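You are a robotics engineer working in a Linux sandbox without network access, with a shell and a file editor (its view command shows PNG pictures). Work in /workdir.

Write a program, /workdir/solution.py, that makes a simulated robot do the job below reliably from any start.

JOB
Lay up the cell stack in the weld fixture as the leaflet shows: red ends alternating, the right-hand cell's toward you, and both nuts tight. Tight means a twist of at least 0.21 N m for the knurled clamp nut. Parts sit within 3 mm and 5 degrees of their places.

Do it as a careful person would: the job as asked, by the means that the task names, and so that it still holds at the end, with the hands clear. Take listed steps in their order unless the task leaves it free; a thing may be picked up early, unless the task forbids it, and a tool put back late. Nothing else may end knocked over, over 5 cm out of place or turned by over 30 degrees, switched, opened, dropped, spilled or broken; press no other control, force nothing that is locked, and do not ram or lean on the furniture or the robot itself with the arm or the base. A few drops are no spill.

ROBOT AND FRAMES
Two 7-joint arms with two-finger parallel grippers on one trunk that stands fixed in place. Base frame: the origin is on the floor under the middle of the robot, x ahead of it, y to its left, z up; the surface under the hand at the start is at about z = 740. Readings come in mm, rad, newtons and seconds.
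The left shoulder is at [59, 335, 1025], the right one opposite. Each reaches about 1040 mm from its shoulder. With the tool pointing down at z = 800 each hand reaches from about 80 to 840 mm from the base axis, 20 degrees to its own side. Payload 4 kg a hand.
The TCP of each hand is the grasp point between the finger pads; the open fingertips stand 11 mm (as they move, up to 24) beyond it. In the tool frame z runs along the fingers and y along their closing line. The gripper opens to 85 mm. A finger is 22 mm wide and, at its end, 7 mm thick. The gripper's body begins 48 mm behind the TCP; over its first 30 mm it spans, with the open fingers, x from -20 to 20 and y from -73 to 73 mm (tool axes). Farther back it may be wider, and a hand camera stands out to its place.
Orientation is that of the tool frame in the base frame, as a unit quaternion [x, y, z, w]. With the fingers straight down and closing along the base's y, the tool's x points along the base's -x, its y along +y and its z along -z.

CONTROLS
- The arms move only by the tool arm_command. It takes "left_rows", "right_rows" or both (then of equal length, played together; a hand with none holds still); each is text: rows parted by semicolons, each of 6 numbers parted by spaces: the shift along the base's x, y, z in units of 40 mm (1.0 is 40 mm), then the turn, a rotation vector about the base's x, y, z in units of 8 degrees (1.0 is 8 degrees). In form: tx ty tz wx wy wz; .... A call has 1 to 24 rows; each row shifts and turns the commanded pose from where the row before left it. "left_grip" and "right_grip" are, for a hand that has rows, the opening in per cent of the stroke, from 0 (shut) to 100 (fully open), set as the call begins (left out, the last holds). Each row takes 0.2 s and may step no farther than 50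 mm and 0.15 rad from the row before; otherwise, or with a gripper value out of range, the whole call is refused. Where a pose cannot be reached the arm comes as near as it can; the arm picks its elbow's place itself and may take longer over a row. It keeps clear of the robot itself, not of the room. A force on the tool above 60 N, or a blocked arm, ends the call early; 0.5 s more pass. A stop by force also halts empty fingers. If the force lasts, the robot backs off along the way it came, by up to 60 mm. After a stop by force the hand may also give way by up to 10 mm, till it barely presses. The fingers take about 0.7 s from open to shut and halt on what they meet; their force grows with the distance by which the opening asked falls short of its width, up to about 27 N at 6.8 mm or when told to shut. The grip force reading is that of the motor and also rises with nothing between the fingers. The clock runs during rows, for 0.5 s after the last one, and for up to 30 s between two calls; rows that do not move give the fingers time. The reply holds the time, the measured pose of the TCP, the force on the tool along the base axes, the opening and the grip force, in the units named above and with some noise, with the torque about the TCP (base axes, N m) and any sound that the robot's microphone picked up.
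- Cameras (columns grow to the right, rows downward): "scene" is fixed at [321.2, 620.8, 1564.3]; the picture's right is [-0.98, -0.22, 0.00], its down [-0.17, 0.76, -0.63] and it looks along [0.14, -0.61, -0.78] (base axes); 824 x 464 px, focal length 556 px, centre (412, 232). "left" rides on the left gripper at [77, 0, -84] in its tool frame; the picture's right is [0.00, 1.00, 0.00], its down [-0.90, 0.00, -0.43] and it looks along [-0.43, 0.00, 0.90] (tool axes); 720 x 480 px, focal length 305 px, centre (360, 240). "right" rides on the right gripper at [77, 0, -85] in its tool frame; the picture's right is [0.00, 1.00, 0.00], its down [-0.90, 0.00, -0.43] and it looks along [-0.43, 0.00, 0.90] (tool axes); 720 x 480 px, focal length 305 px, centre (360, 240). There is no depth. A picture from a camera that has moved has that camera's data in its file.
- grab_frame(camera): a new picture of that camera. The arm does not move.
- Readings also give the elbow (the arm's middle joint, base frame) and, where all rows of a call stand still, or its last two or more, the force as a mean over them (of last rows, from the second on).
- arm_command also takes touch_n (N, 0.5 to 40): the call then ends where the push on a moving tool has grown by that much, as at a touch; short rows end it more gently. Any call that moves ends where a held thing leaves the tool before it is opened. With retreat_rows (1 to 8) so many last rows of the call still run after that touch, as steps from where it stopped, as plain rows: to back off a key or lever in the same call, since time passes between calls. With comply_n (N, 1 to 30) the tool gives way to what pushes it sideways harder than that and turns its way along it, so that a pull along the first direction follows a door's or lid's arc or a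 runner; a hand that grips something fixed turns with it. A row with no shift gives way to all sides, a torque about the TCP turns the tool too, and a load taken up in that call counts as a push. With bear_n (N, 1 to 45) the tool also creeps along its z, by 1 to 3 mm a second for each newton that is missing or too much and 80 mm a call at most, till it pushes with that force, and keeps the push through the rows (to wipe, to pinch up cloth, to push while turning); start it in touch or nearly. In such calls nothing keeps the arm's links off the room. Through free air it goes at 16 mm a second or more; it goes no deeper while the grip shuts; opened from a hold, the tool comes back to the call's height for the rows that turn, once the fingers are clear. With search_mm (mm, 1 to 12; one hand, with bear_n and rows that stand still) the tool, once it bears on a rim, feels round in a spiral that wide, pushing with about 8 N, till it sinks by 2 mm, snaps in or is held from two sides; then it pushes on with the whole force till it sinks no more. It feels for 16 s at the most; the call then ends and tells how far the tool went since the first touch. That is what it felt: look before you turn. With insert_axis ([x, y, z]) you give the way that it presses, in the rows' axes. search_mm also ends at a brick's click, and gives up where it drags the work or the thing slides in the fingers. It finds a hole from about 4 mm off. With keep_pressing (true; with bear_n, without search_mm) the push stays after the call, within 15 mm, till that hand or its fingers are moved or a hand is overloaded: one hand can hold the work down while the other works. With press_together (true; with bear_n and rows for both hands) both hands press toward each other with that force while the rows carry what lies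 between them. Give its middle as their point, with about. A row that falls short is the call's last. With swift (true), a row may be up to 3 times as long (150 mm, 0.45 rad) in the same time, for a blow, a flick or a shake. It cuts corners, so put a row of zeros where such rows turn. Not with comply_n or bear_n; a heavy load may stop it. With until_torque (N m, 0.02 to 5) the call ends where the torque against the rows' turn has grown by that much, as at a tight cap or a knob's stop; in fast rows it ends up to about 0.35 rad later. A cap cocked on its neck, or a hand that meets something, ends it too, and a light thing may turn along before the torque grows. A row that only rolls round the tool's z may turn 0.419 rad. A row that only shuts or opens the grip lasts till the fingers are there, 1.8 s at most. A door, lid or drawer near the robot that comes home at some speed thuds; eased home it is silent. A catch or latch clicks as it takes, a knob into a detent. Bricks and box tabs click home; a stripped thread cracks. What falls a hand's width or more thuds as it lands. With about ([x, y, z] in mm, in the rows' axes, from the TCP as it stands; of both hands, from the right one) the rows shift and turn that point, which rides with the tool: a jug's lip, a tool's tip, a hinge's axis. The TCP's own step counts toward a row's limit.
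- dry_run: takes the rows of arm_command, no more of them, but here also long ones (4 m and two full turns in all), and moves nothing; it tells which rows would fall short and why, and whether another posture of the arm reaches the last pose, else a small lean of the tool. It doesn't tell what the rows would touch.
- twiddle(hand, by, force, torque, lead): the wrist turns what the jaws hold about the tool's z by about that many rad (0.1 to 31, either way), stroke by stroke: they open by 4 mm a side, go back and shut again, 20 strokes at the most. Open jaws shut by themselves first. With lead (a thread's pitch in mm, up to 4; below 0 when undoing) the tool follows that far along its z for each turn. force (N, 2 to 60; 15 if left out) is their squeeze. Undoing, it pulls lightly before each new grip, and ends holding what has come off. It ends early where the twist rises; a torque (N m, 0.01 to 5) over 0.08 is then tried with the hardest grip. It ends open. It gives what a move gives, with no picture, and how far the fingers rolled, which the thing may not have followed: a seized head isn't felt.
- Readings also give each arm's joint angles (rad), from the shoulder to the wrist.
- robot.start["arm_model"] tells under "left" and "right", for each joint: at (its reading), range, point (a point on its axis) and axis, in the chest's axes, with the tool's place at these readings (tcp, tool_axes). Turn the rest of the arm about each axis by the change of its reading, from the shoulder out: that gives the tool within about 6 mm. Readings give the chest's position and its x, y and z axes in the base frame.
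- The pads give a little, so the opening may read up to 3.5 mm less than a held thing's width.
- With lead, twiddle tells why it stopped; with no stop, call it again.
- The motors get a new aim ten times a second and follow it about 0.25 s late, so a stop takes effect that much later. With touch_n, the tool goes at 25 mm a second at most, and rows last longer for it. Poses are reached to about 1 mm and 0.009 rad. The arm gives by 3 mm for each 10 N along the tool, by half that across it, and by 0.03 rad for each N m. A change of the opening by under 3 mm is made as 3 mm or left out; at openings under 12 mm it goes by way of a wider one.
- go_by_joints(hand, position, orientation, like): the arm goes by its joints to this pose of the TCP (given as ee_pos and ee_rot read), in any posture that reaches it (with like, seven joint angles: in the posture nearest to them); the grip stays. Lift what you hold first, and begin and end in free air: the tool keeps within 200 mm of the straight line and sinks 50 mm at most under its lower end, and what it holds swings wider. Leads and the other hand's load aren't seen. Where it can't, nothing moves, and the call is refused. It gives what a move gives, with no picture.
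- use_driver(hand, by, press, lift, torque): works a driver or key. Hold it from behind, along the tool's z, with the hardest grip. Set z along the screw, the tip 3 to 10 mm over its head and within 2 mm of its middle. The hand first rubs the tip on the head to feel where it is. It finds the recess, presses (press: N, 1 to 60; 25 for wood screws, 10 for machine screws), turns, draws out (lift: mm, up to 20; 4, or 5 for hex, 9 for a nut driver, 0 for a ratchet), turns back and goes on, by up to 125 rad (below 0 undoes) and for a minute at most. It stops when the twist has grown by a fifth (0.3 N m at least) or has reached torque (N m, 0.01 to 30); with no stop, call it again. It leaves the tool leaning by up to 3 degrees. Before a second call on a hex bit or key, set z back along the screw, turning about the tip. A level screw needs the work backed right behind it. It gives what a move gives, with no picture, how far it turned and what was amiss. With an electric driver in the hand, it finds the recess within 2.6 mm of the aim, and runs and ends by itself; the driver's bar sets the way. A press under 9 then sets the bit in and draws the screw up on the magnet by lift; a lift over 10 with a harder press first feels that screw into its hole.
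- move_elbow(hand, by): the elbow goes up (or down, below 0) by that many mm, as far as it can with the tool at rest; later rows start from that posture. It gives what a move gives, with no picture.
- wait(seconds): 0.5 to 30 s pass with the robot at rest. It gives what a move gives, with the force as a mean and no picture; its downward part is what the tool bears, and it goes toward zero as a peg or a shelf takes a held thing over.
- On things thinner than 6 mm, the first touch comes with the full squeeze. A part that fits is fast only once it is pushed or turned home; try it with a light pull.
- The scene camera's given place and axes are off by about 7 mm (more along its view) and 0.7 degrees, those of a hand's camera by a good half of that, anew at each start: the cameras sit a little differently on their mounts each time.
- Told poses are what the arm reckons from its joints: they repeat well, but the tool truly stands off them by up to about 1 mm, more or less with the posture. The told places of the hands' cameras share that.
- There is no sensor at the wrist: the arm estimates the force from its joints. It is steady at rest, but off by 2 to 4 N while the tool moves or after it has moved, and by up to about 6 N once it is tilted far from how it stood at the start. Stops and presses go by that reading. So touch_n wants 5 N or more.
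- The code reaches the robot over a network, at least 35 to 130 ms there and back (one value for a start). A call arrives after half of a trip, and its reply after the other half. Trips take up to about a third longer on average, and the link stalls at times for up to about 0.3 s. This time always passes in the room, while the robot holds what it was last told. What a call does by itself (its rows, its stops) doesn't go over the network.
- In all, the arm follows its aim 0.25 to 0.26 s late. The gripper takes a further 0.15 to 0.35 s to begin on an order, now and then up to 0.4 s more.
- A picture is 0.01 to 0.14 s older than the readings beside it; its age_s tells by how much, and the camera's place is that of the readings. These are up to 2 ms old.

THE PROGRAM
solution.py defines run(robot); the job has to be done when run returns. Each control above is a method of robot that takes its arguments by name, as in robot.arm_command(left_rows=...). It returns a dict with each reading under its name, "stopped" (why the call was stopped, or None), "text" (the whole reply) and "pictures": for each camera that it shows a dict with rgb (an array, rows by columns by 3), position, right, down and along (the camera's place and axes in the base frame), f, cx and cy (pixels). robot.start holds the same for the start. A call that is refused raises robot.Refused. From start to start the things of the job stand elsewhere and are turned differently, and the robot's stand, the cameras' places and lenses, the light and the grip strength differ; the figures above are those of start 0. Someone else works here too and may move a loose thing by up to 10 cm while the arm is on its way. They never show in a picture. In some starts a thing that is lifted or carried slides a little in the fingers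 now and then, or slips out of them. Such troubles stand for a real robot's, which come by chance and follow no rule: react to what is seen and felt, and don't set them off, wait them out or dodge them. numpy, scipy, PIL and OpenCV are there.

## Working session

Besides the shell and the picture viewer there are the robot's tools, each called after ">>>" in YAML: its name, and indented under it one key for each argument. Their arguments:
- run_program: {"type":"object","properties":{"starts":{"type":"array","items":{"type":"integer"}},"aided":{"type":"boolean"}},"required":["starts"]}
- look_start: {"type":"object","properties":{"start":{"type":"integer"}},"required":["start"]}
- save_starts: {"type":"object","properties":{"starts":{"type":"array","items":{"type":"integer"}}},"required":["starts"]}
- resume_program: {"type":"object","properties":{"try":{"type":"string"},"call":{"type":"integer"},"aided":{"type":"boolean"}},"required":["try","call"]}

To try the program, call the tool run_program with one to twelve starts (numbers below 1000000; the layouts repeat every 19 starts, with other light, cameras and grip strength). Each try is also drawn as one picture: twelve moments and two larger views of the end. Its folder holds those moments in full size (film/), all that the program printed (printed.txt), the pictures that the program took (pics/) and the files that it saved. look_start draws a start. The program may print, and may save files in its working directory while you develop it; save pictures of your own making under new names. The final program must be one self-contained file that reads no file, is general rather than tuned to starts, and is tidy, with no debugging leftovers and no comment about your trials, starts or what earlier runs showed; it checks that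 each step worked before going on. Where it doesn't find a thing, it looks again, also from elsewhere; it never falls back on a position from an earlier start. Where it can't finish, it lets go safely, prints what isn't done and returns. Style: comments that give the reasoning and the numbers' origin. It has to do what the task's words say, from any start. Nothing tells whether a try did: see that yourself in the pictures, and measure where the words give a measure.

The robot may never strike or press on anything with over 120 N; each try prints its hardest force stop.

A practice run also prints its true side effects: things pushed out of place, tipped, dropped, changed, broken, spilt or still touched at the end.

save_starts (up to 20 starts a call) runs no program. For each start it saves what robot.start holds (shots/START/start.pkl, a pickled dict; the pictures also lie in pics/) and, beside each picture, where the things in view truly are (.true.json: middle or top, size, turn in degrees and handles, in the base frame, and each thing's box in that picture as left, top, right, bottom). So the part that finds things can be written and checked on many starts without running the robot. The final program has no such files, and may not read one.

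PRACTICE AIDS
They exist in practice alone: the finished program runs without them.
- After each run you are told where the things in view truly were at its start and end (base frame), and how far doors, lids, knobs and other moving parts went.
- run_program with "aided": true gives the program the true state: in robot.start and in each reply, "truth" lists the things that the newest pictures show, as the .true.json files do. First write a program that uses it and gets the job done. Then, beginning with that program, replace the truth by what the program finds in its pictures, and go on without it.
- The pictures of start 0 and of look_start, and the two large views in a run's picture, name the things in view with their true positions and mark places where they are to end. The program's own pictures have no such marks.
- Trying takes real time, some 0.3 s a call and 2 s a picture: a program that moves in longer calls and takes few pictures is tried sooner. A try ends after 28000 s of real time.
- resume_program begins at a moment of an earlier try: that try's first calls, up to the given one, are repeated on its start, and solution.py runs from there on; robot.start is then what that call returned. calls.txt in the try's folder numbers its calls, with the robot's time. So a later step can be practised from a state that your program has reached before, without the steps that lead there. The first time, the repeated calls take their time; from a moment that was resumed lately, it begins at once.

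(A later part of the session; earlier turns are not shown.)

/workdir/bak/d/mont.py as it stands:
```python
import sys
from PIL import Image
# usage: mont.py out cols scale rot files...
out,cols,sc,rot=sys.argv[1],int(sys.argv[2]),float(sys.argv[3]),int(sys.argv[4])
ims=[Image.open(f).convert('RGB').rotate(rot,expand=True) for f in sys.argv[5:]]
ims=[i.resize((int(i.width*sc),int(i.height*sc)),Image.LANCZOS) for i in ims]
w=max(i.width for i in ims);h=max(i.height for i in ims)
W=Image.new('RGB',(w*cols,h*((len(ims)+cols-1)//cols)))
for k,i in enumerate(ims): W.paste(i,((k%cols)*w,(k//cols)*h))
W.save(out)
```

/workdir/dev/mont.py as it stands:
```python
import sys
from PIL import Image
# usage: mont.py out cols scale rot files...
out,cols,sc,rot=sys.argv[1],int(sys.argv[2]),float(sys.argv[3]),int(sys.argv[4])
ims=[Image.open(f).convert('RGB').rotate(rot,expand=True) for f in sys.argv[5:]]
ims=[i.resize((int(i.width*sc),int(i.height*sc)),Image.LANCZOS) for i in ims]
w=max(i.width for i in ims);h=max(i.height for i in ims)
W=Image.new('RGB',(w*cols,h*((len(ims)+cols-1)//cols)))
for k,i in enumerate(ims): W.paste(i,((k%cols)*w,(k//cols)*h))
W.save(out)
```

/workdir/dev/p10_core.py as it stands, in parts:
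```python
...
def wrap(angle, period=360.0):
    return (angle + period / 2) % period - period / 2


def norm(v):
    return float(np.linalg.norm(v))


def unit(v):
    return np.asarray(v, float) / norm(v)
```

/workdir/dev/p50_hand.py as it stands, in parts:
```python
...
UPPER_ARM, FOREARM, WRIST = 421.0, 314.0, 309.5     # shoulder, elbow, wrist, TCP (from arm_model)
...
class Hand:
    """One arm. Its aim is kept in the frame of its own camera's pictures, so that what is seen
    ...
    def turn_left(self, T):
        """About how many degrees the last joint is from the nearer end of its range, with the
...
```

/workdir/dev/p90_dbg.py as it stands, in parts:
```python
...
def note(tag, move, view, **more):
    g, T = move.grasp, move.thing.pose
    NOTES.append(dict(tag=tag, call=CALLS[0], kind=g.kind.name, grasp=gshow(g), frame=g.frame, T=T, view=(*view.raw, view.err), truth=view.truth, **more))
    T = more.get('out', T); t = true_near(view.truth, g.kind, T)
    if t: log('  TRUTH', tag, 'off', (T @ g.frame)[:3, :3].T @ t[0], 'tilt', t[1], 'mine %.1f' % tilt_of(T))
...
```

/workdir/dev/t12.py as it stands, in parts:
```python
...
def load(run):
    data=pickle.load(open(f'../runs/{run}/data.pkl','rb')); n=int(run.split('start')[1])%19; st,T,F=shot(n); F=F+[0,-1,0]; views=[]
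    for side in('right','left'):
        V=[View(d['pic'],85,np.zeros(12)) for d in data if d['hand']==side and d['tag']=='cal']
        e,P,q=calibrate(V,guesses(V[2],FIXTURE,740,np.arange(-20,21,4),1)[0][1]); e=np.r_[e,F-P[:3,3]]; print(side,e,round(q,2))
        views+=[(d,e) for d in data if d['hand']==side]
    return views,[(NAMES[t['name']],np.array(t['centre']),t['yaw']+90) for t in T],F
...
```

```bash
cd /workdir/dev; cat p60*.py; cat x_drop.py; cat p90_dbg.py
```

```text
# ---------------------------------------------------------------- what is where

def settle(views, kind, T, spread, reach, others=(), about=None):
    """Fits a thing's pose to the edges that lie within so many mm of it in some pictures. spread
    tells how far it may shift and turn in the frame `about` (its top, unless given). Gives the
    pose and, for each picture, the share of its visible edges that are met."""
    about = T @ pose((0, 0, kind.height)) if about is None else about
    rest = inv(about) @ T
    pixels = max(3.0, reach * views[-1].f / norm(about[:3, 3] - views[-1].camera[:3, 3]))
    reaches = np.geomspace(pixels, 2, 2 + int(math.log2(pixels / 1.5)))
    x, met = fit(lambda x: [(view, kind, about @ nudge(x) @ rest, others) for view in views], spread, reaches)
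    return about @ nudge(x) @ rest, np.array([m.sum() / (len(m) + 5) for m in met])


def calibrate(views, T):
    """From pictures of the fixture at about T, taken from three sides with the fingers open:
    the errors of camera and fingers, the fixture's pose, and how well the edges are met."""
    pads, unmasked = make_open_pads(), copy.copy(views[0])
    unmasked.open = np.ones_like(unmasked.open)

    def scene(x, with_pads):
        for view in (*views, unmasked):
            view.correct(np.r_[x[:9], 0, 0, 0])
        return ([(view, FIXTURE, T @ nudge(x[9:]), ()) for view in views]
                + [(unmasked, pads, unmasked.tool, ())] * with_pads)

    # The fingers are so near that they only come within reach of the fit in its second part.
    spread = (4, 4, 6, 0.5, 0.5, 0.5, 0.7, 0.7, 0.7, 6, 6, 1, 0.1, 0.1, 3)
    x, _ = fit(lambda x: scene(x, False), spread, (14, 8, 4))
    x, met = fit(lambda x: scene(x, True), spread, (6, 3, 2), x)
    return x[:9], T @ nudge(x[9:]), min(m.sum() / (len(m) + 5) for m in met)


def loose_spread(kind):
    """Tall things may lean in or on a rack; low ones lie flat."""
    if kind.height > 50:
        return 5, 5, 4, 2.5, 1.5, 5
    return 4, 4, 1.5, 0.3, 0.3, 15 if kind.period else 1e-3


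def known_spread(kind):
    """Once a thing has been measured from several sides, a single picture may move it along the
    bench but hardly up, nor pitch it."""
    return np.array(loose_spread(kind)) * (1, 1, 0.12, 1, 0.2, 1)


def best_fit(views, kind, starts, others, spread=loose_spread):
    """The best of the fits of a loose thing from some starting poses, and its score."""
    fits = [settle(views, kind, T, spread(kind), 6, others) for T in starts]
    return max(((T, met.mean()) for T, met in fits), key=lambda one: one[1])


def edge_match(view, kind, T, others=()):
    """The share of a thing's edges that are met, with a short edge counting like a long one."""
    edges = Edges(view, kind, T, 2, others)
    return edges.met(view, T) @ edges.weights / (edges.weights.sum() + 1)


def edges_met(views, kind, T, others):
    """The share of a thing's edge points that are met, over several pictures."""
    met = np.concatenate([Edges(view, kind, T, 2, others).met(view, T) for view in views])
    return met.sum() / (len(met) + 10)


def held_pose(view, kind, T, frame):
    """The pose of a thing between the fingers, which was at T unless it has slid. The pads leave
    it free to shift and to pitch in the x-z plane of `frame`, and a round thing to turn."""
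    turn = 3 if kind in LUGS else 0.3
    about = T @ frame
    kept = settle([view], kind, T, (0.7, 0.3, 0.7, 0.2, 0.4, turn), 1.2, (), about)[0]
    fits = [(edge_match(view, kind, kept) + 0.08, kept)]

    def slide(z, pitch, spread, reach, per_mm):
        start = about @ pose((0, 0, z), pitch=pitch)
        slid = settle([view], kind, start @ inv(frame), spread, reach, (), start)[0]
        change = inv(about) @ slid @ frame
        cost = per_mm * (norm(change[:3, 3]) + 2 * norm(turn_of(change)))
        fits.append((edge_match(view, kind, slid) - cost - (change[2, 3] > 0.5), slid))

    for z in (-2, -5, -8):
        slide(z, 0, (0.7, 0.3, 3, 0.2, 1, turn), 3, 0.005)
    # A right fit meets half of the edges or more. If none does, the thing has swung far.
    if max(score for score, _ in fits) < 0.35:
        for z, pitch in itertools.product((-2, -9, -16), range(-28, 29, 7)):
            slide(z, pitch, (3, 0.3, 4, 0.2, 4, turn), 5, 0.002)
    log('  held', ['%.2f' % s for s, _ in fits], show(inv(about) @ max(fits[1:], key=lambda one: one[0])[1] @ frame))  # dbg
    return max(fits, key=lambda one: one[0])[1]


def side_pose(view, kind, T, frame, fingers):
    """The same from a picture of the thing's side, in which it is found however far it has slid."""
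    fits = []
    for x, z, pitch in sorted(itertools.product((0, -12, 12), (0, -10, 10), range(-30, 31, 10)), key=norm):
        start = T @ frame @ pose((x, 0, z), pitch=pitch)
        slid, (edges,) = settle([view], kind, start @ inv(frame), (6, 1, 6, 0.3, 6, 0.3), 8, fingers, start)
        fits.append((edges, slid))
        if edges > 0.6:
            break
    log('  side', ' '.join('%.2f' % s for s, _ in fits))  # dbg
    edges, slid = max(fits, key=lambda one: one[0])
    return slid if edges > 0.3 else T


def sightings(view, kind, others):
    """Things of a kind in one picture, as (score, pose). True ones score 0.55 to 0.8 where they
    are seen well, look-alikes up to 0.4."""
    # Between two turns that are tried, the farthest patch moves by about 6 mm.
    radius = max(np.abs(points[:, :2]).max() for _, points in kind.patches)
    yaws = np.linspace(0, kind.period, max(1, math.ceil(kind.period * radius / 340)), endpoint=False)
    foot = BENCH_Z + RACK_FLOOR * {SEPARATOR: 1, PLATE: 1, CELL: 0.6}.get(kind, 0)      # a cell may be out of its rack
    found = []
    for _, T in guesses(view, kind, foot, yaws, kind.count + 2):
        # A lug's foot is nearly square, so colours can't tell its turn.
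        turns = (0, 45, 90, 135) if kind in (RED_LUG, BLACK_LUG) else (0,)
        T, edges = best_fit([view], kind, [T @ pose(yaw=turn) for turn in turns], others)
        found.append((edges * colour_at(view, kind, T), T))
    return found


class Thing:
    def __init__(self, kind, T, loose=True):
        self.kind, self.pose, self.loose = kind, T, loose
        self.views = []         # the pictures in which it was last measured closely

    @property
    def fallen(self):
        """Whether it is loose, and neither stands on the mat nor in or on the edge of a rack."""
        return self.loose and bool(tilt_of(self.pose) > 8 or self.pose[2, 3] > BENCH_Z + RACK_FLOOR + 5)

    @property
    def middle(self):
        return carry(self.pose, (0, 0, self.kind.height / 2))

    @property
    def top(self):
        return carry(self.pose, (0, 0, self.kind.height))


class Bench:
    """All that is known to stand on the bench, and where its mat has been seen bare."""

    GRID = np.stack(np.meshgrid(np.arange(150, 1050, 4.0), np.arange(-700, 700, 4.0), [BENCH_Z], indexing='ij'), -1)

    def __init__(self):
        self.things = []
        self.lost = collections.defaultdict(list)       # for each kind, where some were missed
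        self.snags = []         # tool poses at which the fingers failed to get round a thing
        self.bare = np.zeros(self.GRID.shape[:2], bool)

    def of(self, kind):
        return [thing for thing in self.things if thing.kind is kind]

    def loose(self, kind):
        return [thing for thing in self.of(kind) if thing.loose]

    def forget(self, thing):
        self.things.remove(thing)
        self.lost[thing.kind].append(np.r_[thing.middle[:2], BENCH_Z])

    def stir(self, thing):
        """When a thing is moved, the pictures of it and of what has fallen against it are out of date."""
        for other in self.things:
            if other is thing or other.fallen and gap(solids([(thing.kind, thing.pose)]), solids([(other.kind, other.pose)])) < 4:
                other.views = []

    def others(self, but=None):
        return [(thing.kind, thing.pose) for thing in self.things if thing is not but]

    def snags_at(self, tool):
        return sum(1 for snag in self.snags if norm(snag[:3, 3] - tool[:3, 3]) < 15 and abs(snag[:3, 1] @ tool[:3, 1]) > 0.8)

    def is_bare(self, points):
        """Which of these points lie over mat that has been seen."""
        index = np.round((points[..., :2] - self.GRID[0, 0, 0, :2]) / 4).astype(int)
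        index = np.clip(index, 0, np.array(self.bare.shape) - 1)
        return self.bare[index[..., 0], index[..., 1]]

    def add_rack(self, rack, views):
        """Tries a rack wherever two or more things would stand in its slots."""
        starts = [pose((*thing.pose[:2, 3], BENCH_Z), yaw_of(thing.pose)) @ pose((0, -y, 0))
                  for y, _, kind in rack.slots for thing in self.of(kind)]
        fits = []
        for n, T in enumerate(starts):
            if sum(norm(other[:3, 3] - T[:3, 3]) < 8 for other in starts[n:]) == 2:
                fits.append(settle(views, rack, T, (3, 2, 1e-3, 1e-3, 1e-3, 1), 4, self.others()))
        log('  rack', [(round(e.sum(), 1), show(inv(self.things[0].pose) @ T)) for T, e in fits])  # dbg
        if fits:
            self.things.append(Thing(rack, max(fits, key=lambda one: one[1].sum())[0], loose=False))

    def add_leaflet(self, fixture):
        """The leaflet stands where its foot best fills the gap in the mat behind the fixture."""
        def points(xs, ys):
            return np.array(list(itertools.product(xs, ys, [0])), float)

        places = carry(fixture, points(range(120, 340, 4), range(-150, 150, 8)))
        inside = points((6, 40), range(-205, 206, 10))
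        outside = np.r_[points([-4], range(-205, 206, 10)), points(range(5, 60, 5), (-222, 222))]
        fits = []
        for yaw in np.arange(-20, 20.1, 1.5):
            shares = [self.is_bare(places[:, None] + carry(pose(yaw=yaw), some)).mean(1) for some in (outside, inside)]
            score = shares[0] - shares[1]
            fits.append((score.max(), yaw, score.argmax()))
        _, yaw, best = max(fits)
        self.things.append(Thing(LEAFLET, pose(places[best], yaw), loose=False))

    def judges(self, view, thing):
        """Whether a picture would have to show a thing well, if it is still there."""
        points = carry(thing.pose, np.concatenate([points for _, points in thing.kind.patches]))
        shown = view.shows(points, 5)
        for shape, T in self.others(thing):
            shown &= ~shape.hides(carry(inv(T), view.camera[:3, 3]), carry(inv(T), points), 1.0)
        return shown.mean() > 0.9 and view.looks_down_on(thing.top, 40)

    def refit(self, views, thing, spread=loose_spread):
        """A tall thing's foot is easily taken for an edge of its rack, so upright is tried too."""
        upright = pose(thing.top - thing.kind.height * Z, yaw_of(thing.pose))
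        starts = [thing.pose, upright] if tilt_of(thing.pose) > 1 else [thing.pose]
        return best_fit(views, thing.kind, starts, self.others(thing), spread)

    def check(self, views, thing, close=False):
        """Measures a thing that is within a few mm of where it was, or else forgets it. Unless the
        look is a close one, it has to be plainly gone for that, as a fallen thing may half hide it."""
        scores = []
        for view in views:
            T, edges = self.refit([view], thing, known_spread)
            scores.append(edges * colour_at(view, thing.kind, T, alone=True))
            if scores[-1] > 0.3:
                if close or norm(thing.top - carry(T, (0, 0, thing.kind.height))) > 3:
                    thing.pose = T
                return
        if close or max(scores, default=1) < 0.12:
            log('  FORGET', thing.kind.name, show(thing.pose), np.array(scores), close)  # dbg
            self.forget(thing)

    def seated(self, thing, seat, proud):
        """Measures a thing that should be at its seat, but may stand up to so many mm proud of it.
        The job allows 3 mm and 5 degrees; a nut has to be down to within its last turn."""
        kind, views = thing.kind, thing.views
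        spread = (2, 1.5, 3, 1, 1.5, 3 if kind.period else 1e-3) if kind is not NUT else (0.5, 0.5, 3, 0.3, 0.3, 1e-3)
        fits = [settle(views, kind, shifted(seat, z * Z), spread, 3, self.others(thing))
                for z in np.arange(0, min(proud, 30) + 1, 4)]
        T, edges = max(fits, key=lambda one: one[1].mean())
        miss = inv(seat) @ T
        score = edges.mean() * max(colour_at(view, kind, T, alone=True) for view in views)
        log('  seated', edges, round(score, 2), show(miss), np.array([f[1].mean() for f in fits]))  # dbg
        thing.pose = T
        if score < 0.25:
            self.forget(thing)
            return False
        return norm(miss[:2, 3]) < 2.5 and norm(turn_of(miss)) < 4.5 and miss[2, 3] < (1.2 if kind is NUT else 2.5)

    def missing(self):
        return [kind for kind in PARTS if len(self.of(kind)) < kind.count]

    def take_in(self, views):
        """Brings the record of the standing things up to date from new pictures."""
        for view in views:
            points = self.GRID[:, :, 0]
            self.bare |= ((view.read(view.colour('bench'), view.project(points)) > 127)
                          & view.looks_down_on(points, 55))
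        for thing in [thing for thing in self.things if thing.loose and not thing.fallen]:
            self.check([view for view in views if self.judges(view, thing)], thing)
        known = len(self.things)
        for kind in self.missing():
            found = [one for view in views for one in sightings(view, kind, self.others())]
            for score, T in sorted(found, key=lambda one: -one[0]):
                if score > 0.48 and len(self.of(kind)) < kind.count and self.has_room(kind, T):
                    self.things.append(Thing(kind, T))
        # One picture leaves depth and lean rather open; several from different sides don't.
        for thing in self.things[known:]:
            some = [view for view in views if view.shows(thing.top) and view.looks_down_on(thing.top, 55)]
            thing.pose = self.refit(some or views, thing)[0]
            edges = edges_met(some or views, thing.kind, thing.pose, self.others(thing))
            log('  new', thing.kind.name, show(thing.pose), round(edges, 2))  # dbg
            if edges < 0.35 or thing.fallen:
                self.forget(thing)

    def has_room(self, kind, T):
        """A new thing can't be inside a known one, nor be a second sighting of it. The leaflet
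        may have given way."""
        top = carry(T, (0, 0, kind.height))
        return (all(norm(thing.top - top) > 20 for thing in self.of(kind))
                and gap(solids([(kind, T)]), solids([one for one in self.others() if one[0] is not LEAFLET])) > -5)
# dev only: lets things fall on purpose, to practise the recovery
DROP = dict(kinds={'separator': 1, 'pressure plate': 1}, steps=5, seed=1, left=None, rng=None)
_follow, _lift, _jinit = Hand.follow, Job.lift, Job.__init__
def _jinit2(job, robot):
    _jinit(job, robot); job.steps = job.steps[:DROP['steps']]
    DROP['rng'] = np.random.default_rng(int(abs(robot.start['right_ee_pos'][0] * 1000 + robot.start['left_ee_pos'][1] * 10)) + DROP['seed'])
Job.__init__ = _jinit2
def _lift2(job, move):
    DROP['left'] = None
    if not move.rescue and DROP['kinds'].get(move.thing.kind.name, 0) > 0 and not getattr(move.thing, 'again', 0):
        DROP['kinds'][move.thing.kind.name] -= 1; DROP['left'] = int(DROP['rng'].integers(3, 24))
    _lift(job, move)
Job.lift = _lift2
def _follow2(hand, poses, width=None):
    n = DROP['left']
    if hand.load and n is not None:
        if n < len(poses) - 1 or len(poses) > 11:
            n = min(n, len(poses) - 2); DROP['left'] = None; log('INJECT drop', hand.load.kind.name, n, len(poses))
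            if n: hand.command(poses[:n + 1])
            hand.command(poses[n:n + 4], hand.width + 12); hand.grip(0)
            log('INJECT did not fall'); return
        DROP['left'] -= len(poses) - 1
    _follow(hand, poses, width)
Hand.follow = _follow2
MOST_TROUBLES = 12


import pickle, sys, time  # dbg
np.set_printoptions(precision=2, suppress=True, linewidth=200)
CALLS = [0, 0.0]
LOG, FITS, NOTES, PICS = [], [], [], [0, None]
def log(*a):
    if LOG: print('[%d %.0fs]' % tuple(CALLS), *a, file=LOG[0], flush=True)
    else: print('[%d %.0fs]' % tuple(CALLS), *a)
_i0, _c0, _s0 = View.__init__, View.correct, settle
def _vinit(s, p, w, e): s.raw = (dict({k: v for k, v in p.items() if k != 'rgb'}, n=p.get('n', PICS[0])), w); s.truth = PICS[1]; _i0(s, p, w, e)
def _vcorr(s, e): s.err = np.array(e); _c0(s, e)
View.__init__, View.correct = _vinit, _vcorr
def settle(views, kind, T, spread, reach, others=(), about=None):
    out = _s0(views, kind, T, spread, reach, others, about); f = sys._getframe(1)
    while f.f_code.co_name in ('best_fit', 'refit', '<listcomp>', '<genexpr>'): f = f.f_back
    if LOG and f.f_code.co_name != 'sightings':
        FITS.append(dict(call=CALLS[0], by=f.f_code.co_name, views=[(*v.raw, v.err) for v in views], kind=kind.name, T=T, out=out[0], score=out[1], others=[(getattr(k, 'name', ''), P) for k, P in others], about=about, spread=spread, reach=reach))
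    return out
def true_near(truth, kind, T):
    c = carry(T, (0, 0, (kind.height if kind is not CELL else 95) / 2))
    some = [t for t in (truth['things'] if isinstance(truth, dict) else truth or []) if kind.name in t['name']]
    t = min(some, key=lambda t: norm(t['centre'] - c), default=None)
    return (t['centre'] - c, t['tilt'], t['yaw']) if t and norm(t['centre'] - c) < 25 else None
def true_all(truth, kind): return [(t['centre'], t['tilt'], t['yaw']) for t in (truth['things'] if isinstance(truth, dict) else truth or []) if kind.name in t['name']]
def note(tag, move, view, **more):
    g, T = move.grasp, move.thing.pose
    NOTES.append(dict(tag=tag, call=CALLS[0], kind=g.kind.name, grasp=gshow(g), frame=g.frame, T=T, view=(*view.raw, view.err), truth=view.truth, **more))
    T = more.get('out', T); t = true_near(view.truth, g.kind, T)
    if t: log('  TRUTH', tag, 'off', (T @ g.frame)[:3, :3].T @ t[0], 'tilt', t[1], 'mine %.1f' % tilt_of(T))
def gshow(g): return '%s side %s w %.0f depth %.1f lean %d' % (g.use, np.round([*g.side[:3, 3], *Rotation.from_matrix(g.side[:3, :3]).as_rotvec(degrees=True)]).astype(int), g.width, g.depth, g.lean)
def show(T): return '(%.2f %.2f %.2f | %.2f %.2f %.2f)' % (*T[:3, 3], *Rotation.from_matrix(T[:3, :3]).as_euler('ZYX', degrees=True)[::-1])
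class Recorder:
    def __init__(self, robot):
        self.robot, self.start, self.tape, self.t0 = robot, robot.start, [], time.time()
        self.tape.append(('start', {}, self.thin(robot.start)))
        if type(robot).__name__ != 'Replay': LOG.append(open('log.txt', 'w'))
    def thin(self, r):
        r = dict(r)
        if r.get('pictures'): r['pictures'] = {c: {k: v for k, v in p.items() if k != 'rgb'} for c, p in r['pictures'].items()}
        return r
    def __getattr__(self, name):
        f = getattr(self.robot, name)
        if name == 'Refused': return f
        def call(**kw):
            try: r = f(**kw)
            except self.robot.Refused as e:
                self.tape.append((name, kw, str(e))); log('REFUSED', name, str(e)[:300]); raise
            self.tape.append((name, kw, self.thin(r))); CALLS[0] += 1; CALLS[1] = r.get('t', CALLS[1])
            if r.get('pictures'): PICS[:] = PICS[0] + 1, r.get('truth')
            extra = [l for l in r['text'].splitlines() if 'sound' in l.lower() or 'heard' in l.lower() or 'microph' in l.lower()]
            if extra or (r.get('stopped') and 'touch_n' not in kw): log('   !!', name, r.get('stopped'), extra)
            return r
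        return call
    def save(self):
        if type(self.robot).__name__ != 'Replay': pickle.dump(self.tape, open('tape.pkl', 'wb')); pickle.dump(FITS, open('fits.pkl', 'wb')); pickle.dump(NOTES, open('notes.pkl', 'wb'))
        log('real time', round(time.time() - self.t0), 'cpu', round(time.process_time()))
def state_of(job):
    things = job.bench.things
    return dict(things=[(t.kind.name, t.pose, t.loose) for t in things], bare=np.packbits(job.bench.bare),
                hands=[(h.errors, h.told_error, h.far_x, h.aim) for h in job.hands], busy=job.hands.index(job.busy),
                places=[things.index(p.move.thing) if p.move else None for p in job.places], call=CALLS[0], lost={k.name: v for k, v in job.bench.lost.items()})
def snapshot(job):
    if type(job.robot.robot).__name__ != 'Replay' and not job.busy.load:
        SNAPS[CALLS[0]] = state_of(job); pickle.dump(SNAPS, open('snaps.pkl', 'wb'))
SNAPS = {}
def restore(job, s):
    kinds = {k.name: k for k in (*PARTS, *RACKS, FIXTURE, LEAFLET)}
    for name, T, loose, *_ in s['things']:
        job.bench.things.append(Thing(kinds[name], T, loose))
    job.bench.bare = np.unpackbits(s['bare'])[:job.bench.bare.size].reshape(job.bench.bare.shape).astype(bool)
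    for h, v in zip(job.hands, s['hands']): h.errors, h.told_error, h.far_x, h.aim = v
    job.busy, job.fixture = job.hands[s['busy']], job.bench.of(FIXTURE)[0]
    for p, i in zip(job.places, s['places']):
        if i is not None:
            t = job.bench.things[i]; h = job.hands[0]; g = min(GRASPS[p.kind], key=lambda g: g.cost + strain(h, t.pose @ g.pose, p.kind))
            p.move = Move(0, h, g, t, shifted(min(p.seats(job.fixture.pose), key=lambda T: norm(turn_of(inv(T) @ t.pose))), p.thread * Z), p)
    for t in [t for t in job.bench.things if t.fallen]: job.bench.forget(t)
    for r, at in zip(RACKS, ((45.6, -260.2, 0), (35.4, 270, 0))):
        if not job.bench.of(r): job.bench.things.append(Thing(r, job.fixture.pose @ pose(at), False))
    job.bench.lost.update({kinds[k]: v if isinstance(v, list) else [v] for k, v in s.get('lost', {}).items() if len(v)})
    job.survey = lambda: None
VERBOSE = False
```

```bash
cd /workdir/dev; cat t51.py | head -40; cat tp.py; cat > t52.py <<'E'
import pickle, numpy as np, glob
np.set_printoptions(precision=2, suppress=True, linewidth=200)
s = pickle.load(open('../shots/100/start.pkl','rb'))
m = s['arm_model']
for side in ('left','right'):
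    print(side)
    for k,v in m[side].items():
        if isinstance(v,list) and isinstance(v[0],dict):
            for j in v: print('  ', j)
        else: print(k, v)
for f in sorted(glob.glob('../shots/*/start.pkl'), key=lambda f:int(f.split('/')[2])):
    s = pickle.load(open(f,'rb'))
    print(f.split('/')[2], np.array(s['left_ee_pos']).round(), np.array(s['left_joint angles']), np.array(s['right_ee_pos']).round(), np.array(s['right_joint angles']))
E
python3 t52.py
```

```text
from lib import *
import glob,pickle
class R: start=pickle.load(open('/workdir/runs/024_start32/tape.pkl','rb'))[0][2]
H={s:Hand(R,s) for s in ('left','right')}
def swivel(h,T,el):
    w=T[:3,3]-WRIST*T[:3,2]-h.shoulder; way=unit(w); e=np.array(el)-h.shoulder; e=e-way*(e@way); up=unit(Z-way*way[2])
    return h.sign*math.degrees(math.atan2(e@np.cross(up,way),e@up)), norm(w)
rows=[]
for f in glob.glob('/workdir/runs/0(18|20)*/tape.pkl')+[f for p in ('018','020','023','024') for f in glob.glob(f'/workdir/runs/{p}_*/tape.pkl')]:
    if 'start30' in f: continue
    for n,(name,kw,r) in enumerate(pickle.load(open(f,'rb'))):
        if name!='arm_command' or isinstance(r,str): continue
        h=H['left' if 'left_rows' in kw else 'right']; h.note(r); T=h.tool; q=r[h.side+'_joint angles']
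        sw,far=swivel(h,T,r[h.side+'_elbow']); rows.append((h.turn_left(T),q[6],sw,far,h.numbers(T)[5]*h.sign,*q[:6]))
        if '024_start32' in f and 371<n<376: print(np.array(rows[-1]))
A=np.array(rows); print(len(A))
for lo,hi in ((-40,-10),(-10,-5),(-5,0),(0,5),(5,10),(10,15),(15,25),(25,40),(40,200)):
  for nm,m in (('low ',A[:,4]<140),('high',A[:,4]>=140)):
    B=A[(A[:,0]>=lo)&(A[:,0]<hi)&m]
    if len(B): print(nm,lo,hi,len(B),'j7',np.percentile(np.abs(B[:,1]),(5,50,95,100)),'swivel',np.percentile(B[:,2],(0,5,50,95,100)).round(),'far',np.percentile(B[:,3],(5,50,95)).round())
print('joint ranges',*[np.percentile(A[:,5+i],(0,.5,5,50,95,99.5,100)) for i in range(6)],sep='\n')
ok=np.abs(A[:,5])<1.7; d=np.degrees(A[:,1])+A[:,4]; print(np.percentile(d,(0,1,50,99,100)),1-ok.mean())
# python3 tp.py run from to : the tape's calls
import pickle,sys,numpy as np,re
from scipy.spatial.transform import Rotation as R
np.set_printoptions(precision=2,suppress=True,linewidth=220)
T=pickle.load(open(f'/workdir/runs/{sys.argv[1]}/tape.pkl','rb'))
for n in range(int(sys.argv[2]),int(sys.argv[3])+1):
    name,kw,r=T[n]
    if name=='grab_frame': print(n,'pic',kw); continue
    if name=='dry_run': print(n,'dry',r['text'][:int(sys.argv[4]) if len(sys.argv)>4 else 330].replace('\n',' ')); continue
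    side='left' if 'left_rows' in kw or kw.get('hand')=='left' else 'right'
    rows=np.array([x.split() for x in kw.get(side+'_rows','0 0 0 0 0 0').split(';')],float)
    ex=[l for l in r['text'].splitlines() if not re.match(r'(left|right|t:|chest)',l)]
    print(n,name[:3],side,len(rows),(rows.sum(0)*[40,40,40,8,8,8]).round(),'->',np.array(r[side+'_ee_pos']),'z',R.from_quat(r[side+'_ee_rot']).as_matrix()[:,2],'q',np.array(r[side+'_joint angles']),'F',np.array(r[side+'_wrist_force']),'el',np.array(r[side+'_elbow']).round(),' '.join(ex)[:200])
left
at [0.10507, 0.38048, -0.57421, 1.48091, 0.20979, 1.34006, 2.44678]
range [[-3.05433, 3.05433], [-2.19911, 2.19911], [-3.05433, 3.05433], [0.03491, 2.53073], [-3.05433, 3.05433], [-2.04204, 2.04204], [-3.05433, 3.05433]]
point [[60.0, 330.0, -128.4], [60.6, 335.3, 0.0], [138.9, 333.5, 195.3], [212.9, 320.3, 391.9], [365.2, 185.5, 345.8], [444.3, 119.4, 321.8], [444.5, 119.2, 154.3]]
axis [[0.0, 0.0, -1.0], [0.1049, 0.9945, 0.0], [0.3694, -0.039, 0.9285], [0.5896, 0.7821, -0.2018], [0.7485, -0.6229, -0.2273], [0.6398, 0.7685, 0.0011], [0.0018, 0.0, -1.0]]
slides [False, False, False, False, False, False, False]
tcp [444.8, 119.2, 12.3]
tool_axes [[-1.0, -0.0006, -0.0018], [-0.0006, 1.0, 0.0], [0.0018, 0.0, -1.0]]
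right
at [0.5058, 0.35291, 1.02224, 1.47236, -0.30055, 1.48266, -2.62672]
range [[-3.05433, 3.05433], [-2.19911, 2.19911], [-3.05433, 3.05433], [0.03491, 2.53073], [-3.05433, 3.05433], [-2.04204, 2.04204], [-3.05433, 3.05433]]
point [[60.0, -330.0, -128.4], [62.6, -334.7, 0.0], [129.3, -305.1, 197.4], [195.7, -264.5, 393.0], [379.3, -361.3, 372.9], [471.3, -413.1, 363.7], [471.5, -413.0, 196.2]]
axis [[0.0, 0.0, 1.0], [-0.4845, 0.8748, 0.0], [-0.3023, -0.1674, -0.9384], [0.4478, 0.8441, -0.2949], [-0.8671, 0.4904, 0.0871], [0.4923, 0.8704, 0.0], [-0.0008, 0.0004, 1.0]]
slides [False, False, False, False, False, False, False]
tcp [471.6, -413.1, 54.2]
tool_axes [[-1.0, -0.0002, -0.0008], [-0.0002, 1.0, -0.0004], [0.0008, -0.0004, -1.0]]
0 [ 496.  221. 1058.] [-0.26  0.45 -0.8   1.38  0.32  1.44  2.62] [ 505. -201. 1042.] [-0.21  0.49 -0.8   1.38  0.35  1.42  2.56]
1 [ 439.  138. 1111.] [ 0.04  0.33 -0.64  1.32  0.2   1.56  2.49] [ 409. -210. 1091.] [-0.59  0.36 -1.28  1.54  0.35  1.5   2.44]
2 [ 427.  171. 1084.] [-0.33  0.38 -1.08  1.47  0.33  1.49  2.4 ] [ 460. -290. 1102.] [-0.74  0.57 -1.48  1.41  0.57  1.65  2.47]
3 [ 430.  163. 1089.] [-0.16  0.32 -0.81  1.45  0.23  1.48  2.49] [ 458. -293. 1038.] [-0.75  0.56 -1.37  1.59  0.56  1.44  2.49]
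4 [ 431.  160. 1142.] [ 0.14  0.25 -0.39  1.28  0.09  1.63  2.62] [ 507. -310. 1041.] [-0.68  0.7  -1.38  1.43  0.68  1.55  2.49]
5 [ 446.  110. 1108.] [ 0.22  0.35 -0.46  1.27  0.15  1.56  2.49] [ 420. -346. 1130.] [ 2.02 -0.55  1.38  1.5   0.55  1.73  2.56]
6 [ 454.   73. 1072.] [ 0.42  0.4  -0.24  1.28  0.09  1.47  2.49] [ 453. -301. 1112.] [-0.79  0.58 -1.53  1.41  0.58  1.69  2.48]
7 [ 438.  141. 1100.] [ 0.1   0.3  -0.51  1.36  0.15  1.51  2.54] [ 426. -172. 1113.] [-0.2   0.29 -0.83  1.4   0.22  1.54  2.52]
8 [ 432.  155. 1136.] [ 0.09  0.27 -0.48  1.29  0.12  1.61  2.59] [ 398. -231. 1117.] [-0.72  0.31 -1.35  1.51  0.3   1.56  2.52]
9 [ 422.  183. 1110.] [-0.33  0.32 -1.    1.42  0.27  1.54  2.49] [ 484. -247. 1067.] [-0.51  0.52 -1.16  1.42  0.47  1.51  2.51]
10 [ 419.  189. 1072.] [-0.1   0.23 -0.6   1.55  0.13  1.4   2.63] [ 466. -280. 1048.] [-0.69  0.56 -1.34  1.54  0.55  1.48  2.48]
11 [ 420.  188. 1112.] [-0.03  0.21 -0.52  1.44  0.1   1.52  2.66] [ 446. -109. 1062.] [ 0.26  0.35 -0.38  1.4   0.13  1.41  2.51]
12 [ 412.  205. 1101.] [-0.18  0.19 -0.64  1.51  0.12  1.48  2.68] [ 371.  -65. 1141.] [ 0.68  0.23 -0.03  1.29  0.01  1.62  2.43]
13 [ 448.  104. 1036.] [ 0.1   0.42 -0.63  1.45  0.25  1.36  2.39] [ 407. -215. 1089.] [-0.61  0.35 -1.29  1.55  0.34  1.49  2.45]
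14 [ 368.   78. 1133.] [ 0.64  0.2  -0.05  1.35  0.01  1.59  2.45] [ 453. -302. 1080.] [-0.78  0.47 -1.32  1.5   0.46  1.52  2.6 ]
15 [ 440.  320. 1072.] [-0.9   0.56 -1.5   1.56  0.55  1.54  2.53] [ 374.  -43. 1091.] [ 0.73  0.27 -0.01  1.4   0.    1.48  2.4 ]
16 [ 421.  184. 1075.] [-0.02  0.23 -0.51  1.54  0.11  1.41  2.64] [ 434. -151. 1135.] [ 0.01  0.3  -0.63  1.28  0.17  1.62  2.53]
17 [ 452.   87. 1092.] [ 0.32  0.38 -0.36  1.26  0.13  1.52  2.47] [ 454. -298. 1088.] [-0.79  0.59 -1.51  1.47  0.59  1.62  2.46]
18 [ 434.  149. 1111.] [ 0.13  0.27 -0.43  1.35  0.11  1.54  2.58] [ 409. -211. 1140.] [-0.52  0.28 -1.14  1.4   0.25  1.62  2.55]
100 [ 445.  119. 1037.] [ 0.1   0.38 -0.57  1.48  0.21  1.34  2.45] [ 472. -413. 1079.] [ 0.51  0.35  1.02  1.47 -0.3   1.48 -2.63]
101 [ 434.  152. 1058.] [ 0.08  0.29 -0.49  1.51  0.14  1.38  2.56] [ 460. -290. 1045.] [-0.74  0.59 -1.41  1.57  0.58  1.49  2.45]
102 [ 442.  126. 1104.] [ 0.13  0.33 -0.53  1.31  0.17  1.54  2.5 ] [ 485. -246. 1078.] [-0.51  0.53 -1.2   1.38  0.49  1.55  2.5 ]
103 [ 438.  140. 1082.] [ 0.15  0.3  -0.43  1.42  0.12  1.45  2.56] [ 401. -225. 1090.] [-0.68  0.33 -1.32  1.58  0.32  1.48  2.49]
104 [ 504.  202. 1035.] [-0.23  0.51 -0.83  1.39  0.38  1.41  2.54] [ 413. -202. 1137.] [-0.31  0.23 -0.85  1.39  0.17  1.6   2.62]
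105 [ 439.  136. 1072.] [ 0.01  0.34 -0.65  1.43  0.21  1.44  2.47] [ 417. -192. 1071.] [-0.42  0.34 -1.07  1.56  0.29  1.43  2.47]
106 [ 425.  176. 1121.] [-0.01  0.23 -0.54  1.38  0.12  1.55  2.63] [ 426. -171. 1126.] [-0.09  0.26 -0.68  1.35  0.16  1.58  2.57]
107 [ 451.  304. 1094.] [-0.48  0.26 -0.72  1.47  0.17  1.48  2.9 ] [ 452.  -83. 1064.] [ 0.33  0.4  -0.36  1.33  0.14  1.44  2.46]
108 [ 451.   89. 1123.] [ 0.35  0.37 -0.32  1.17  0.12  1.62  2.5 ] [ 475. -263. 1074.] [-0.59  0.51 -1.23  1.43  0.48  1.52  2.53]
109 [ 449.  101. 1068.] [ 0.21  0.38 -0.47  1.36  0.17  1.44  2.46] [ 423. -181. 1084.] [-0.29  0.31 -0.92  1.49  0.25  1.46  2.5 ]
110 [ 456.  295. 1095.] [-0.45  0.27 -0.71  1.45  0.18  1.48  2.88] [ 374.  -42. 1071.] [ 0.67  0.28 -0.09  1.45  0.03  1.41  2.38]
111 [ 412.  204. 1131.] [ 0.06  0.16 -0.34  1.42  0.05  1.57  2.74] [ 438. -140. 1121.] [ 0.09  0.3  -0.55  1.3   0.16  1.58  2.53]
112 [ 456.   59. 1135.] [ 0.41  0.43 -0.34  1.05  0.14  1.68  2.44] [ 384. -255. 1130.] [ 2.17 -0.52  1.28  1.57  0.51  1.71  2.29]
113 [ 494.  226. 1055.] [-0.45  0.59 -1.2   1.4   0.54  1.52  2.42] [ 400. -227. 1130.] [-0.72  0.41 -1.51  1.46  0.41  1.64  2.4 ]
114 [ 504.  203. 1053.] [-0.11  0.44 -0.61  1.36  0.25  1.42  2.65] [ 470. -274. 1046.] [-0.66  0.57 -1.32  1.53  0.55  1.47  2.47]
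115 [ 434.  153. 1133.] [ 0.05  0.28 -0.55  1.29  0.15  1.61  2.56] [ 425. -177. 1118.] [-0.17  0.27 -0.76  1.39  0.19  1.55  2.56]
116 [ 432.  158. 1126.] [ 0.14  0.26 -0.4   1.33  0.1   1.58  2.62] [ 502. -342. 1062.] [ 0.72  0.5   1.23  1.45 -0.47  1.52 -2.65]
117 [ 424.  178. 1062.] [-0.37  0.38 -1.09  1.55  0.34  1.42  2.4 ] [ 393. -238. 1110.] [-0.8   0.38 -1.5   1.55  0.38  1.56  2.44]
118 [ 432.  157. 1054.] [-0.28  0.43 -1.06  1.52  0.37  1.41  2.34] [ 387. -249. 1129.] [ 2.16 -0.46  1.35  1.57  0.45  1.67  2.36]
119 [ 456.   57. 1144.] [ 0.5   0.43 -0.18  1.01  0.07  1.71  2.48] [ 491. -387. 1081.] [ 0.61  0.44  1.17  1.42 -0.41  1.54 -2.6 ]
```

```bash
cd /workdir/dev; python3 t51.py 2>&1 | cut -c1-220; python3 tp.py 024_start32 352 378 | cut -c1-250
```

```text
[ 11.42   2.99 103.65 634.74 -28.9   -0.39   1.54  -1.84   1.05   1.74   1.41]
[ 10.13   3.01 103.61 641.4  -28.87  -0.37   1.5   -1.86   1.02   1.72   1.45]
[  5.74   3.06 102.27 664.14 -28.53  -0.33   1.34  -1.88   0.88   1.63   1.54]
[  5.33   3.06  98.35 665.15 -27.93  -0.34   1.31  -1.82   0.87   1.56   1.51]
7522
low  -40 -10 6 j7 [2.25 2.69 2.82 2.82] swivel [-20.  -9.  28.  68.  76.] far [368. 523. 654.]
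low  -10 -5 40 j7 [2.47 2.89 3.07 3.07] swivel [13. 13. 26. 72. 95.] far [416. 549. 712.]
high -10 -5 1 j7 [2.76 2.76 2.76 2.76] swivel [-22. -22. -22. -22. -22.] far [663. 663. 663.]
low  -5 0 77 j7 [2.29 2.79 3.06 3.08] swivel [-27. -25.  33.  79. 102.] far [422. 576. 715.]
high -5 0 1 j7 [2.63 2.63 2.63 2.63] swivel [-17. -17. -17. -17. -17.] far [688. 688. 688.]
low  0 5 157 j7 [2.38 2.72 3.04 3.06] swivel [-30.   4.  30.  51.  79.] far [436. 569. 713.]
low  5 10 106 j7 [2.15 2.56 3.02 3.06] swivel [ -7.  11.  36.  95. 104.] far [378. 549. 684.]
high 5 10 3 j7 [2.76 2.77 2.77 2.77] swivel [33. 33. 35. 35. 36.] far [682. 683. 684.]
low  10 15 176 j7 [2.27 2.55 2.99 3.06] swivel [-31. -12.  24.  51. 104.] far [455. 548. 651.]
high 10 15 1 j7 [2.26 2.26 2.26 2.26] swivel [-22. -22. -22. -22. -22.] far [624. 624. 624.]
low  15 25 711 j7 [2.04 2.4  2.69 3.07] swivel [-36.   6.  33.  55.  94.] far [405. 585. 702.]
low  25 40 1394 j7 [1.9  2.29 2.61 3.08] swivel [-40.  -5.  29.  52.  86.] far [434. 579. 715.]
high 25 40 33 j7 [1.55 1.9  2.23 2.49] swivel [-70. -63. -25.  10.  22.] far [555. 599. 715.]
low  40 200 2558 j7 [0.13 1.54 2.25 3.  ] swivel [-92. -12.  23.  47.  85.] far [399. 603. 712.]
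high 40 200 2258 j7 [0.02 0.29 1.36 1.93] swivel [-91. -51.   5.  25.  75.] far [463. 643. 716.]
joint ranges
[-3.06 -2.59 -0.79  0.15  0.9   2.99  3.06]
[-1.45 -1.15 -0.25  0.82  1.1   1.31  1.54]
[-3.06 -2.63 -1.18 -0.46  0.68  2.25  2.52]
[0.04 0.43 0.51 1.22 1.93 2.25 2.42]
[-1.86 -1.02 -0.43  0.39  1.01  1.49  2.34]
[0.   0.36 0.65 1.27 1.69 1.87 2.05]
[-205.83   85.77  143.8   205.44  478.02] 0.05331028981653818
352 arm left 2 [-1.  0. -7.  0. -0.  0.] -> [593.9 -79.5 953.4] z [ 0.21  0.   -0.98] q [ 0.56  0.88 -0.43  0.89  0.5   1.31  2.21] F [-0.3 -1.9 -8.2] el [ 336.  165. 1296.] 
353 pic {'camera': 'left'}
354 arm left 2 [-0. -0. -4. -0.  0. -0.] -> [593.9 -80.1 950. ] z [ 0.21  0.   -0.98] q [ 0.56  0.88 -0.43  0.89  0.5   1.3   2.21] F [ 0.9 -1.6 -7.2] el [ 337.  165. 1295.] 
355 pic {'camera': 'left'}
356 arm left 22 [  0.   0. -77.  -0.   0.  -0.] -> [593.5 -79.7 873. ] z [ 0.21 -0.01 -0.98] q [ 0.54  0.94 -0.41  1.03  0.53  1.11  2.16] F [-0.1 -2.1 -8.1] el [ 353.  162. 1276.] 
357 arm left 1 [0. 0. 0. 0. 0. 0.] -> [593.7 -79.9 873.5] z [ 0.21 -0.01 -0.98] q [ 0.54  0.94 -0.41  1.03  0.53  1.11  2.16] F [ 1.5 -2.8  0.2] el [ 353.  162. 1276.] 
358 arm left 5 [-0.  0. 24.  0.  0.  0.] -> [593.5 -79.9 897.4] z [ 0.21 -0.01 -0.98] q [ 0.54  0.92 -0.43  0.99  0.52  1.17  2.18] F [ 1.1 -2.5  0.6] el [ 348.  165. 1283.] 
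359 arm left 2 [ 0.  0. 19.  0.  0.  0.] -> [593.7 -80.  916.9] z [ 0.21 -0.01 -0.98] q [ 0.54  0.9  -0.43  0.96  0.51  1.21  2.19] F [ 0.5 -2.3  0.7] el [ 344.  166. 1288.] 
360 arm left 4 [ 30. -38.  18.  -4.   7.  -1.] -> [ 623.5 -117.7  933.5] z [ 0.09 -0.09 -0.99] q [ 0.57  1.09 -0.48  0.47  0.43  1.5   2.36] F [0.2 0.1 0.4] el [ 377.  134. 1221.] 
361 pic {'camera': 'left'}
362 arm left 5 [ 8. 83. -2.  5.  5.  0.] -> [631.7 -33.8 932.1] z [-0.  0. -1.] q [ 0.47  1.08 -0.48  0.5   0.42  1.61  2.46] F [ 2.4 -0.3 -1.8] el [ 393.  170. 1226.] 
363 pic {'camera': 'left'}
364 dry every row is in reach
365 arm left 14 [140. 241.  33.  -3. -12. -29.] -> [753.9 206.  964.9] z [ 0.18 -0.11 -0.98] q [-0.14  1.3  -1.86  0.7   1.62  1.75  3.06] F [ 0.4 -1.2 -0.4] el [ 458.  399. 1142.] 
366 pic {'camera': 'left'}
367 arm left 5 [ 41.  49. -59.  -5. -11.   0.] -> [795.1 255.7 906.3] z [ 0.36 -0.19 -0.91] q [-0.36  1.45 -1.89  0.98  1.7   1.49  3.02] F [ 0.5 -2.2 -1.1] el [ 446.  489. 1081.] 
368 arm left 4 [  0.   0. -41.   0.   0.   0.] -> [795.4 255.4 865.8] z [ 0.36 -0.19 -0.91] q [-0.38  1.51 -1.86  1.03  1.74  1.44  3.  ] F [-0.9 -0.5 -0.2] el [ 445.  497. 1055.] 
369 pic {'camera': 'left'}
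370 arm left 2 [-0. -0. -3. -0. -0.  0.] -> [795.  255.6 863.2] z [ 0.36 -0.19 -0.91] q [-0.38  1.52 -1.86  1.03  1.74  1.44  3.  ] F [-0.2 -1.3 -0.2] el [ 445.  497. 1054.] 
371 arm left 7 [  0.   0. -19.   0.   0.   0.] -> [795.5 255.6 843.5] z [ 0.36 -0.19 -0.91] q [-0.39  1.54 -1.84  1.05  1.74  1.41  2.99] F [-1.1 -1.6 -0.1] el [ 445.  500. 1044.] 
372 arm left 1 [0. 0. 0. 0. 0. 0.] -> [795.4 255.4 844.9] z [ 0.36 -0.19 -0.91] q [-0.39  1.54 -1.84  1.05  1.74  1.41  2.99] F [-1.4 -2.7  0.2] el [ 445.  500. 1044.] 
373 arm left 5 [ 0.  0. 30.  0.  0.  0.] -> [795.9 256.  874.1] z [ 0.35 -0.19 -0.91] q [-0.37  1.5  -1.86  1.02  1.72  1.45  3.01] F [ 0.3 -0.6 -8.5] el [ 446.  495. 1063.] 
374 arm left 7 [  0.   0. 122.   0.   0.   0.] -> [795.3 255.5 966.4] z [ 0.36 -0.19 -0.91] q [-0.33  1.34 -1.88  0.88  1.63  1.54  3.06] F [-1.6 -4.2 -8.1] el [ 443.  473. 1126.] 
375 arm left 2 [ 0.  0. 29.  0.  0.  0.] -> [795.  257.5 972.3] z [ 0.36 -0.19 -0.91] q [-0.34  1.31 -1.82  0.87  1.56  1.51  3.06] F [ 0.2 -2.3 -7.1] el [ 438.  476. 1139.] 
376 arm right 1 [0. 0. 0. 0. 0. 0.] -> [ 328.5 -401.1 1050.4] z [ 0.  0. -1.] q [-0.65 -0.05 -0.36  1.9  -0.02  1.3   2.57] F [-0.3  0.7  0.1] el [  37. -320. 1445.] 
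377 arm left 2 [ 0.  0. 24.  0.  0.  0.] -> [793.7 258.5 980.1] z [ 0.36 -0.19 -0.91] q [-0.33  1.31 -1.85  0.87  1.59  1.53  3.06] F [-0.2 -3.2 -8.8] el [ 438.  475. 1139.] Traceback (most recent call last):
  File "/workdir/dev/tp.py", line 7, in <module>
    name,kw,r=T[n]
              ~^^^
IndexError: list index out of range
```

```bash
cd /workdir/dev; python3 mont.py ../v/m.png 2 0.9 0 ../shots/100/pics/*scene.png ../shots/105/pics/*scene.png ../shots/112/pics/*scene.png ../shots/116/pics/*scene.png 2>&1 | tail -2; ls ../shots/100 ../shots/100/pics
```

```text
../shots/100:
pics
start.pkl

../shots/100/pics:
000_left.json
000_left.png
000_left.true.json
000_right.json
000_right.png
000_right.true.json
000_scene.json
000_scene.png
000_scene.true.json
```

```bash
cd /workdir/dev; cat > t53.py <<'E'
from lib import *
import pickle
tape=pickle.load(open('/workdir/runs/024_start32/tape.pkl','rb'))
class R: start=tape[0][2]
h=Hand(R,'left')
def j7(h,T,sw):
    w=T[:3,3]-WRIST*T[:3,2]-h.shoulder; way,far=unit(w),norm(w)
    along=(UPPER_ARM**2-FOREARM**2+far**2)/(2*far); up=unit(Z-way*way[2]); side=np.cross(up,way)*h.sign
    e=along*way+math.sqrt(max(UPPER_ARM**2-along**2,0))*(up*math.cos(sw)+side*math.sin(sw))
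    x,y,_=(w-e)@T[:3,:3]
    return 180-wrap(h.sign*math.degrees(math.atan2(-y,-x))-180)-180
def swivel(h,T,el):
    w=T[:3,3]-WRIST*T[:3,2]-h.shoulder; way=unit(w); e=np.array(el)-h.shoulder; e=e-way*(e@way); up=unit(Z-way*way[2])
    return h.sign*math.degrees(math.atan2(e@np.cross(up,way),e@up)), norm(w)
for n in (362,365,367,371,374,377):
    r=tape[n][2]; h.note(r); T=h.tool
    sw,far=swivel(h,T,r['left_elbow'])
    print(n,'j7 %.0f'%math.degrees(r['left_joint angles'][6]),'sw %.0f far %.0f'%(sw,far),'model at sw %.0f'%j7(h,T,math.radians(sw)),'turn_left %.0f'%h.turn_left(T),[round(j7(h,T,math.radians(s))) for s in range(-30,121,15)])
E
python3 t53.py; ls ../v/m.png; python3 - <<'E'
import cv2,numpy as np
ims=[cv2.imread(f'/workdir/shots/{s}/pics/000_scene.png') for s in (100,105,112,116)]
cv2.imwrite('/workdir/v/m.png',np.vstack([np.hstack(ims[:2]),np.hstack(ims[2:])]))
E
```

```text
362 j7 141 sw 28 far 715 model at sw 140 turn_left 33 [155, 151, 147, 144, 140, 137, 134, 132, 131, 131, 133]
365 j7 175 sw 102 far 690 model at sw 175 turn_left -4 [-148, -153, -159, -165, -171, -176, -180, 177, 176, 176, 177]
367 j7 173 sw 104 far 647 model at sw 173 turn_left 9 [-129, -137, -146, -157, -167, -175, 179, 175, 173, 173, 175]
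371 j7 171 sw 103 far 635 model at sw 171 turn_left 12 [-124, -132, -143, -156, -168, -178, 176, 172, 171, 172, 174]
374 j7 175 sw 102 far 664 model at sw 175 turn_left 6 [-135, -141, -149, -158, -166, -173, -179, 177, 176, 175, 177]
377 j7 175 sw 100 far 666 model at sw 175 turn_left 5 [-135, -142, -150, -158, -166, -173, -179, 178, 176, 175, 177]
../v/m.png
```

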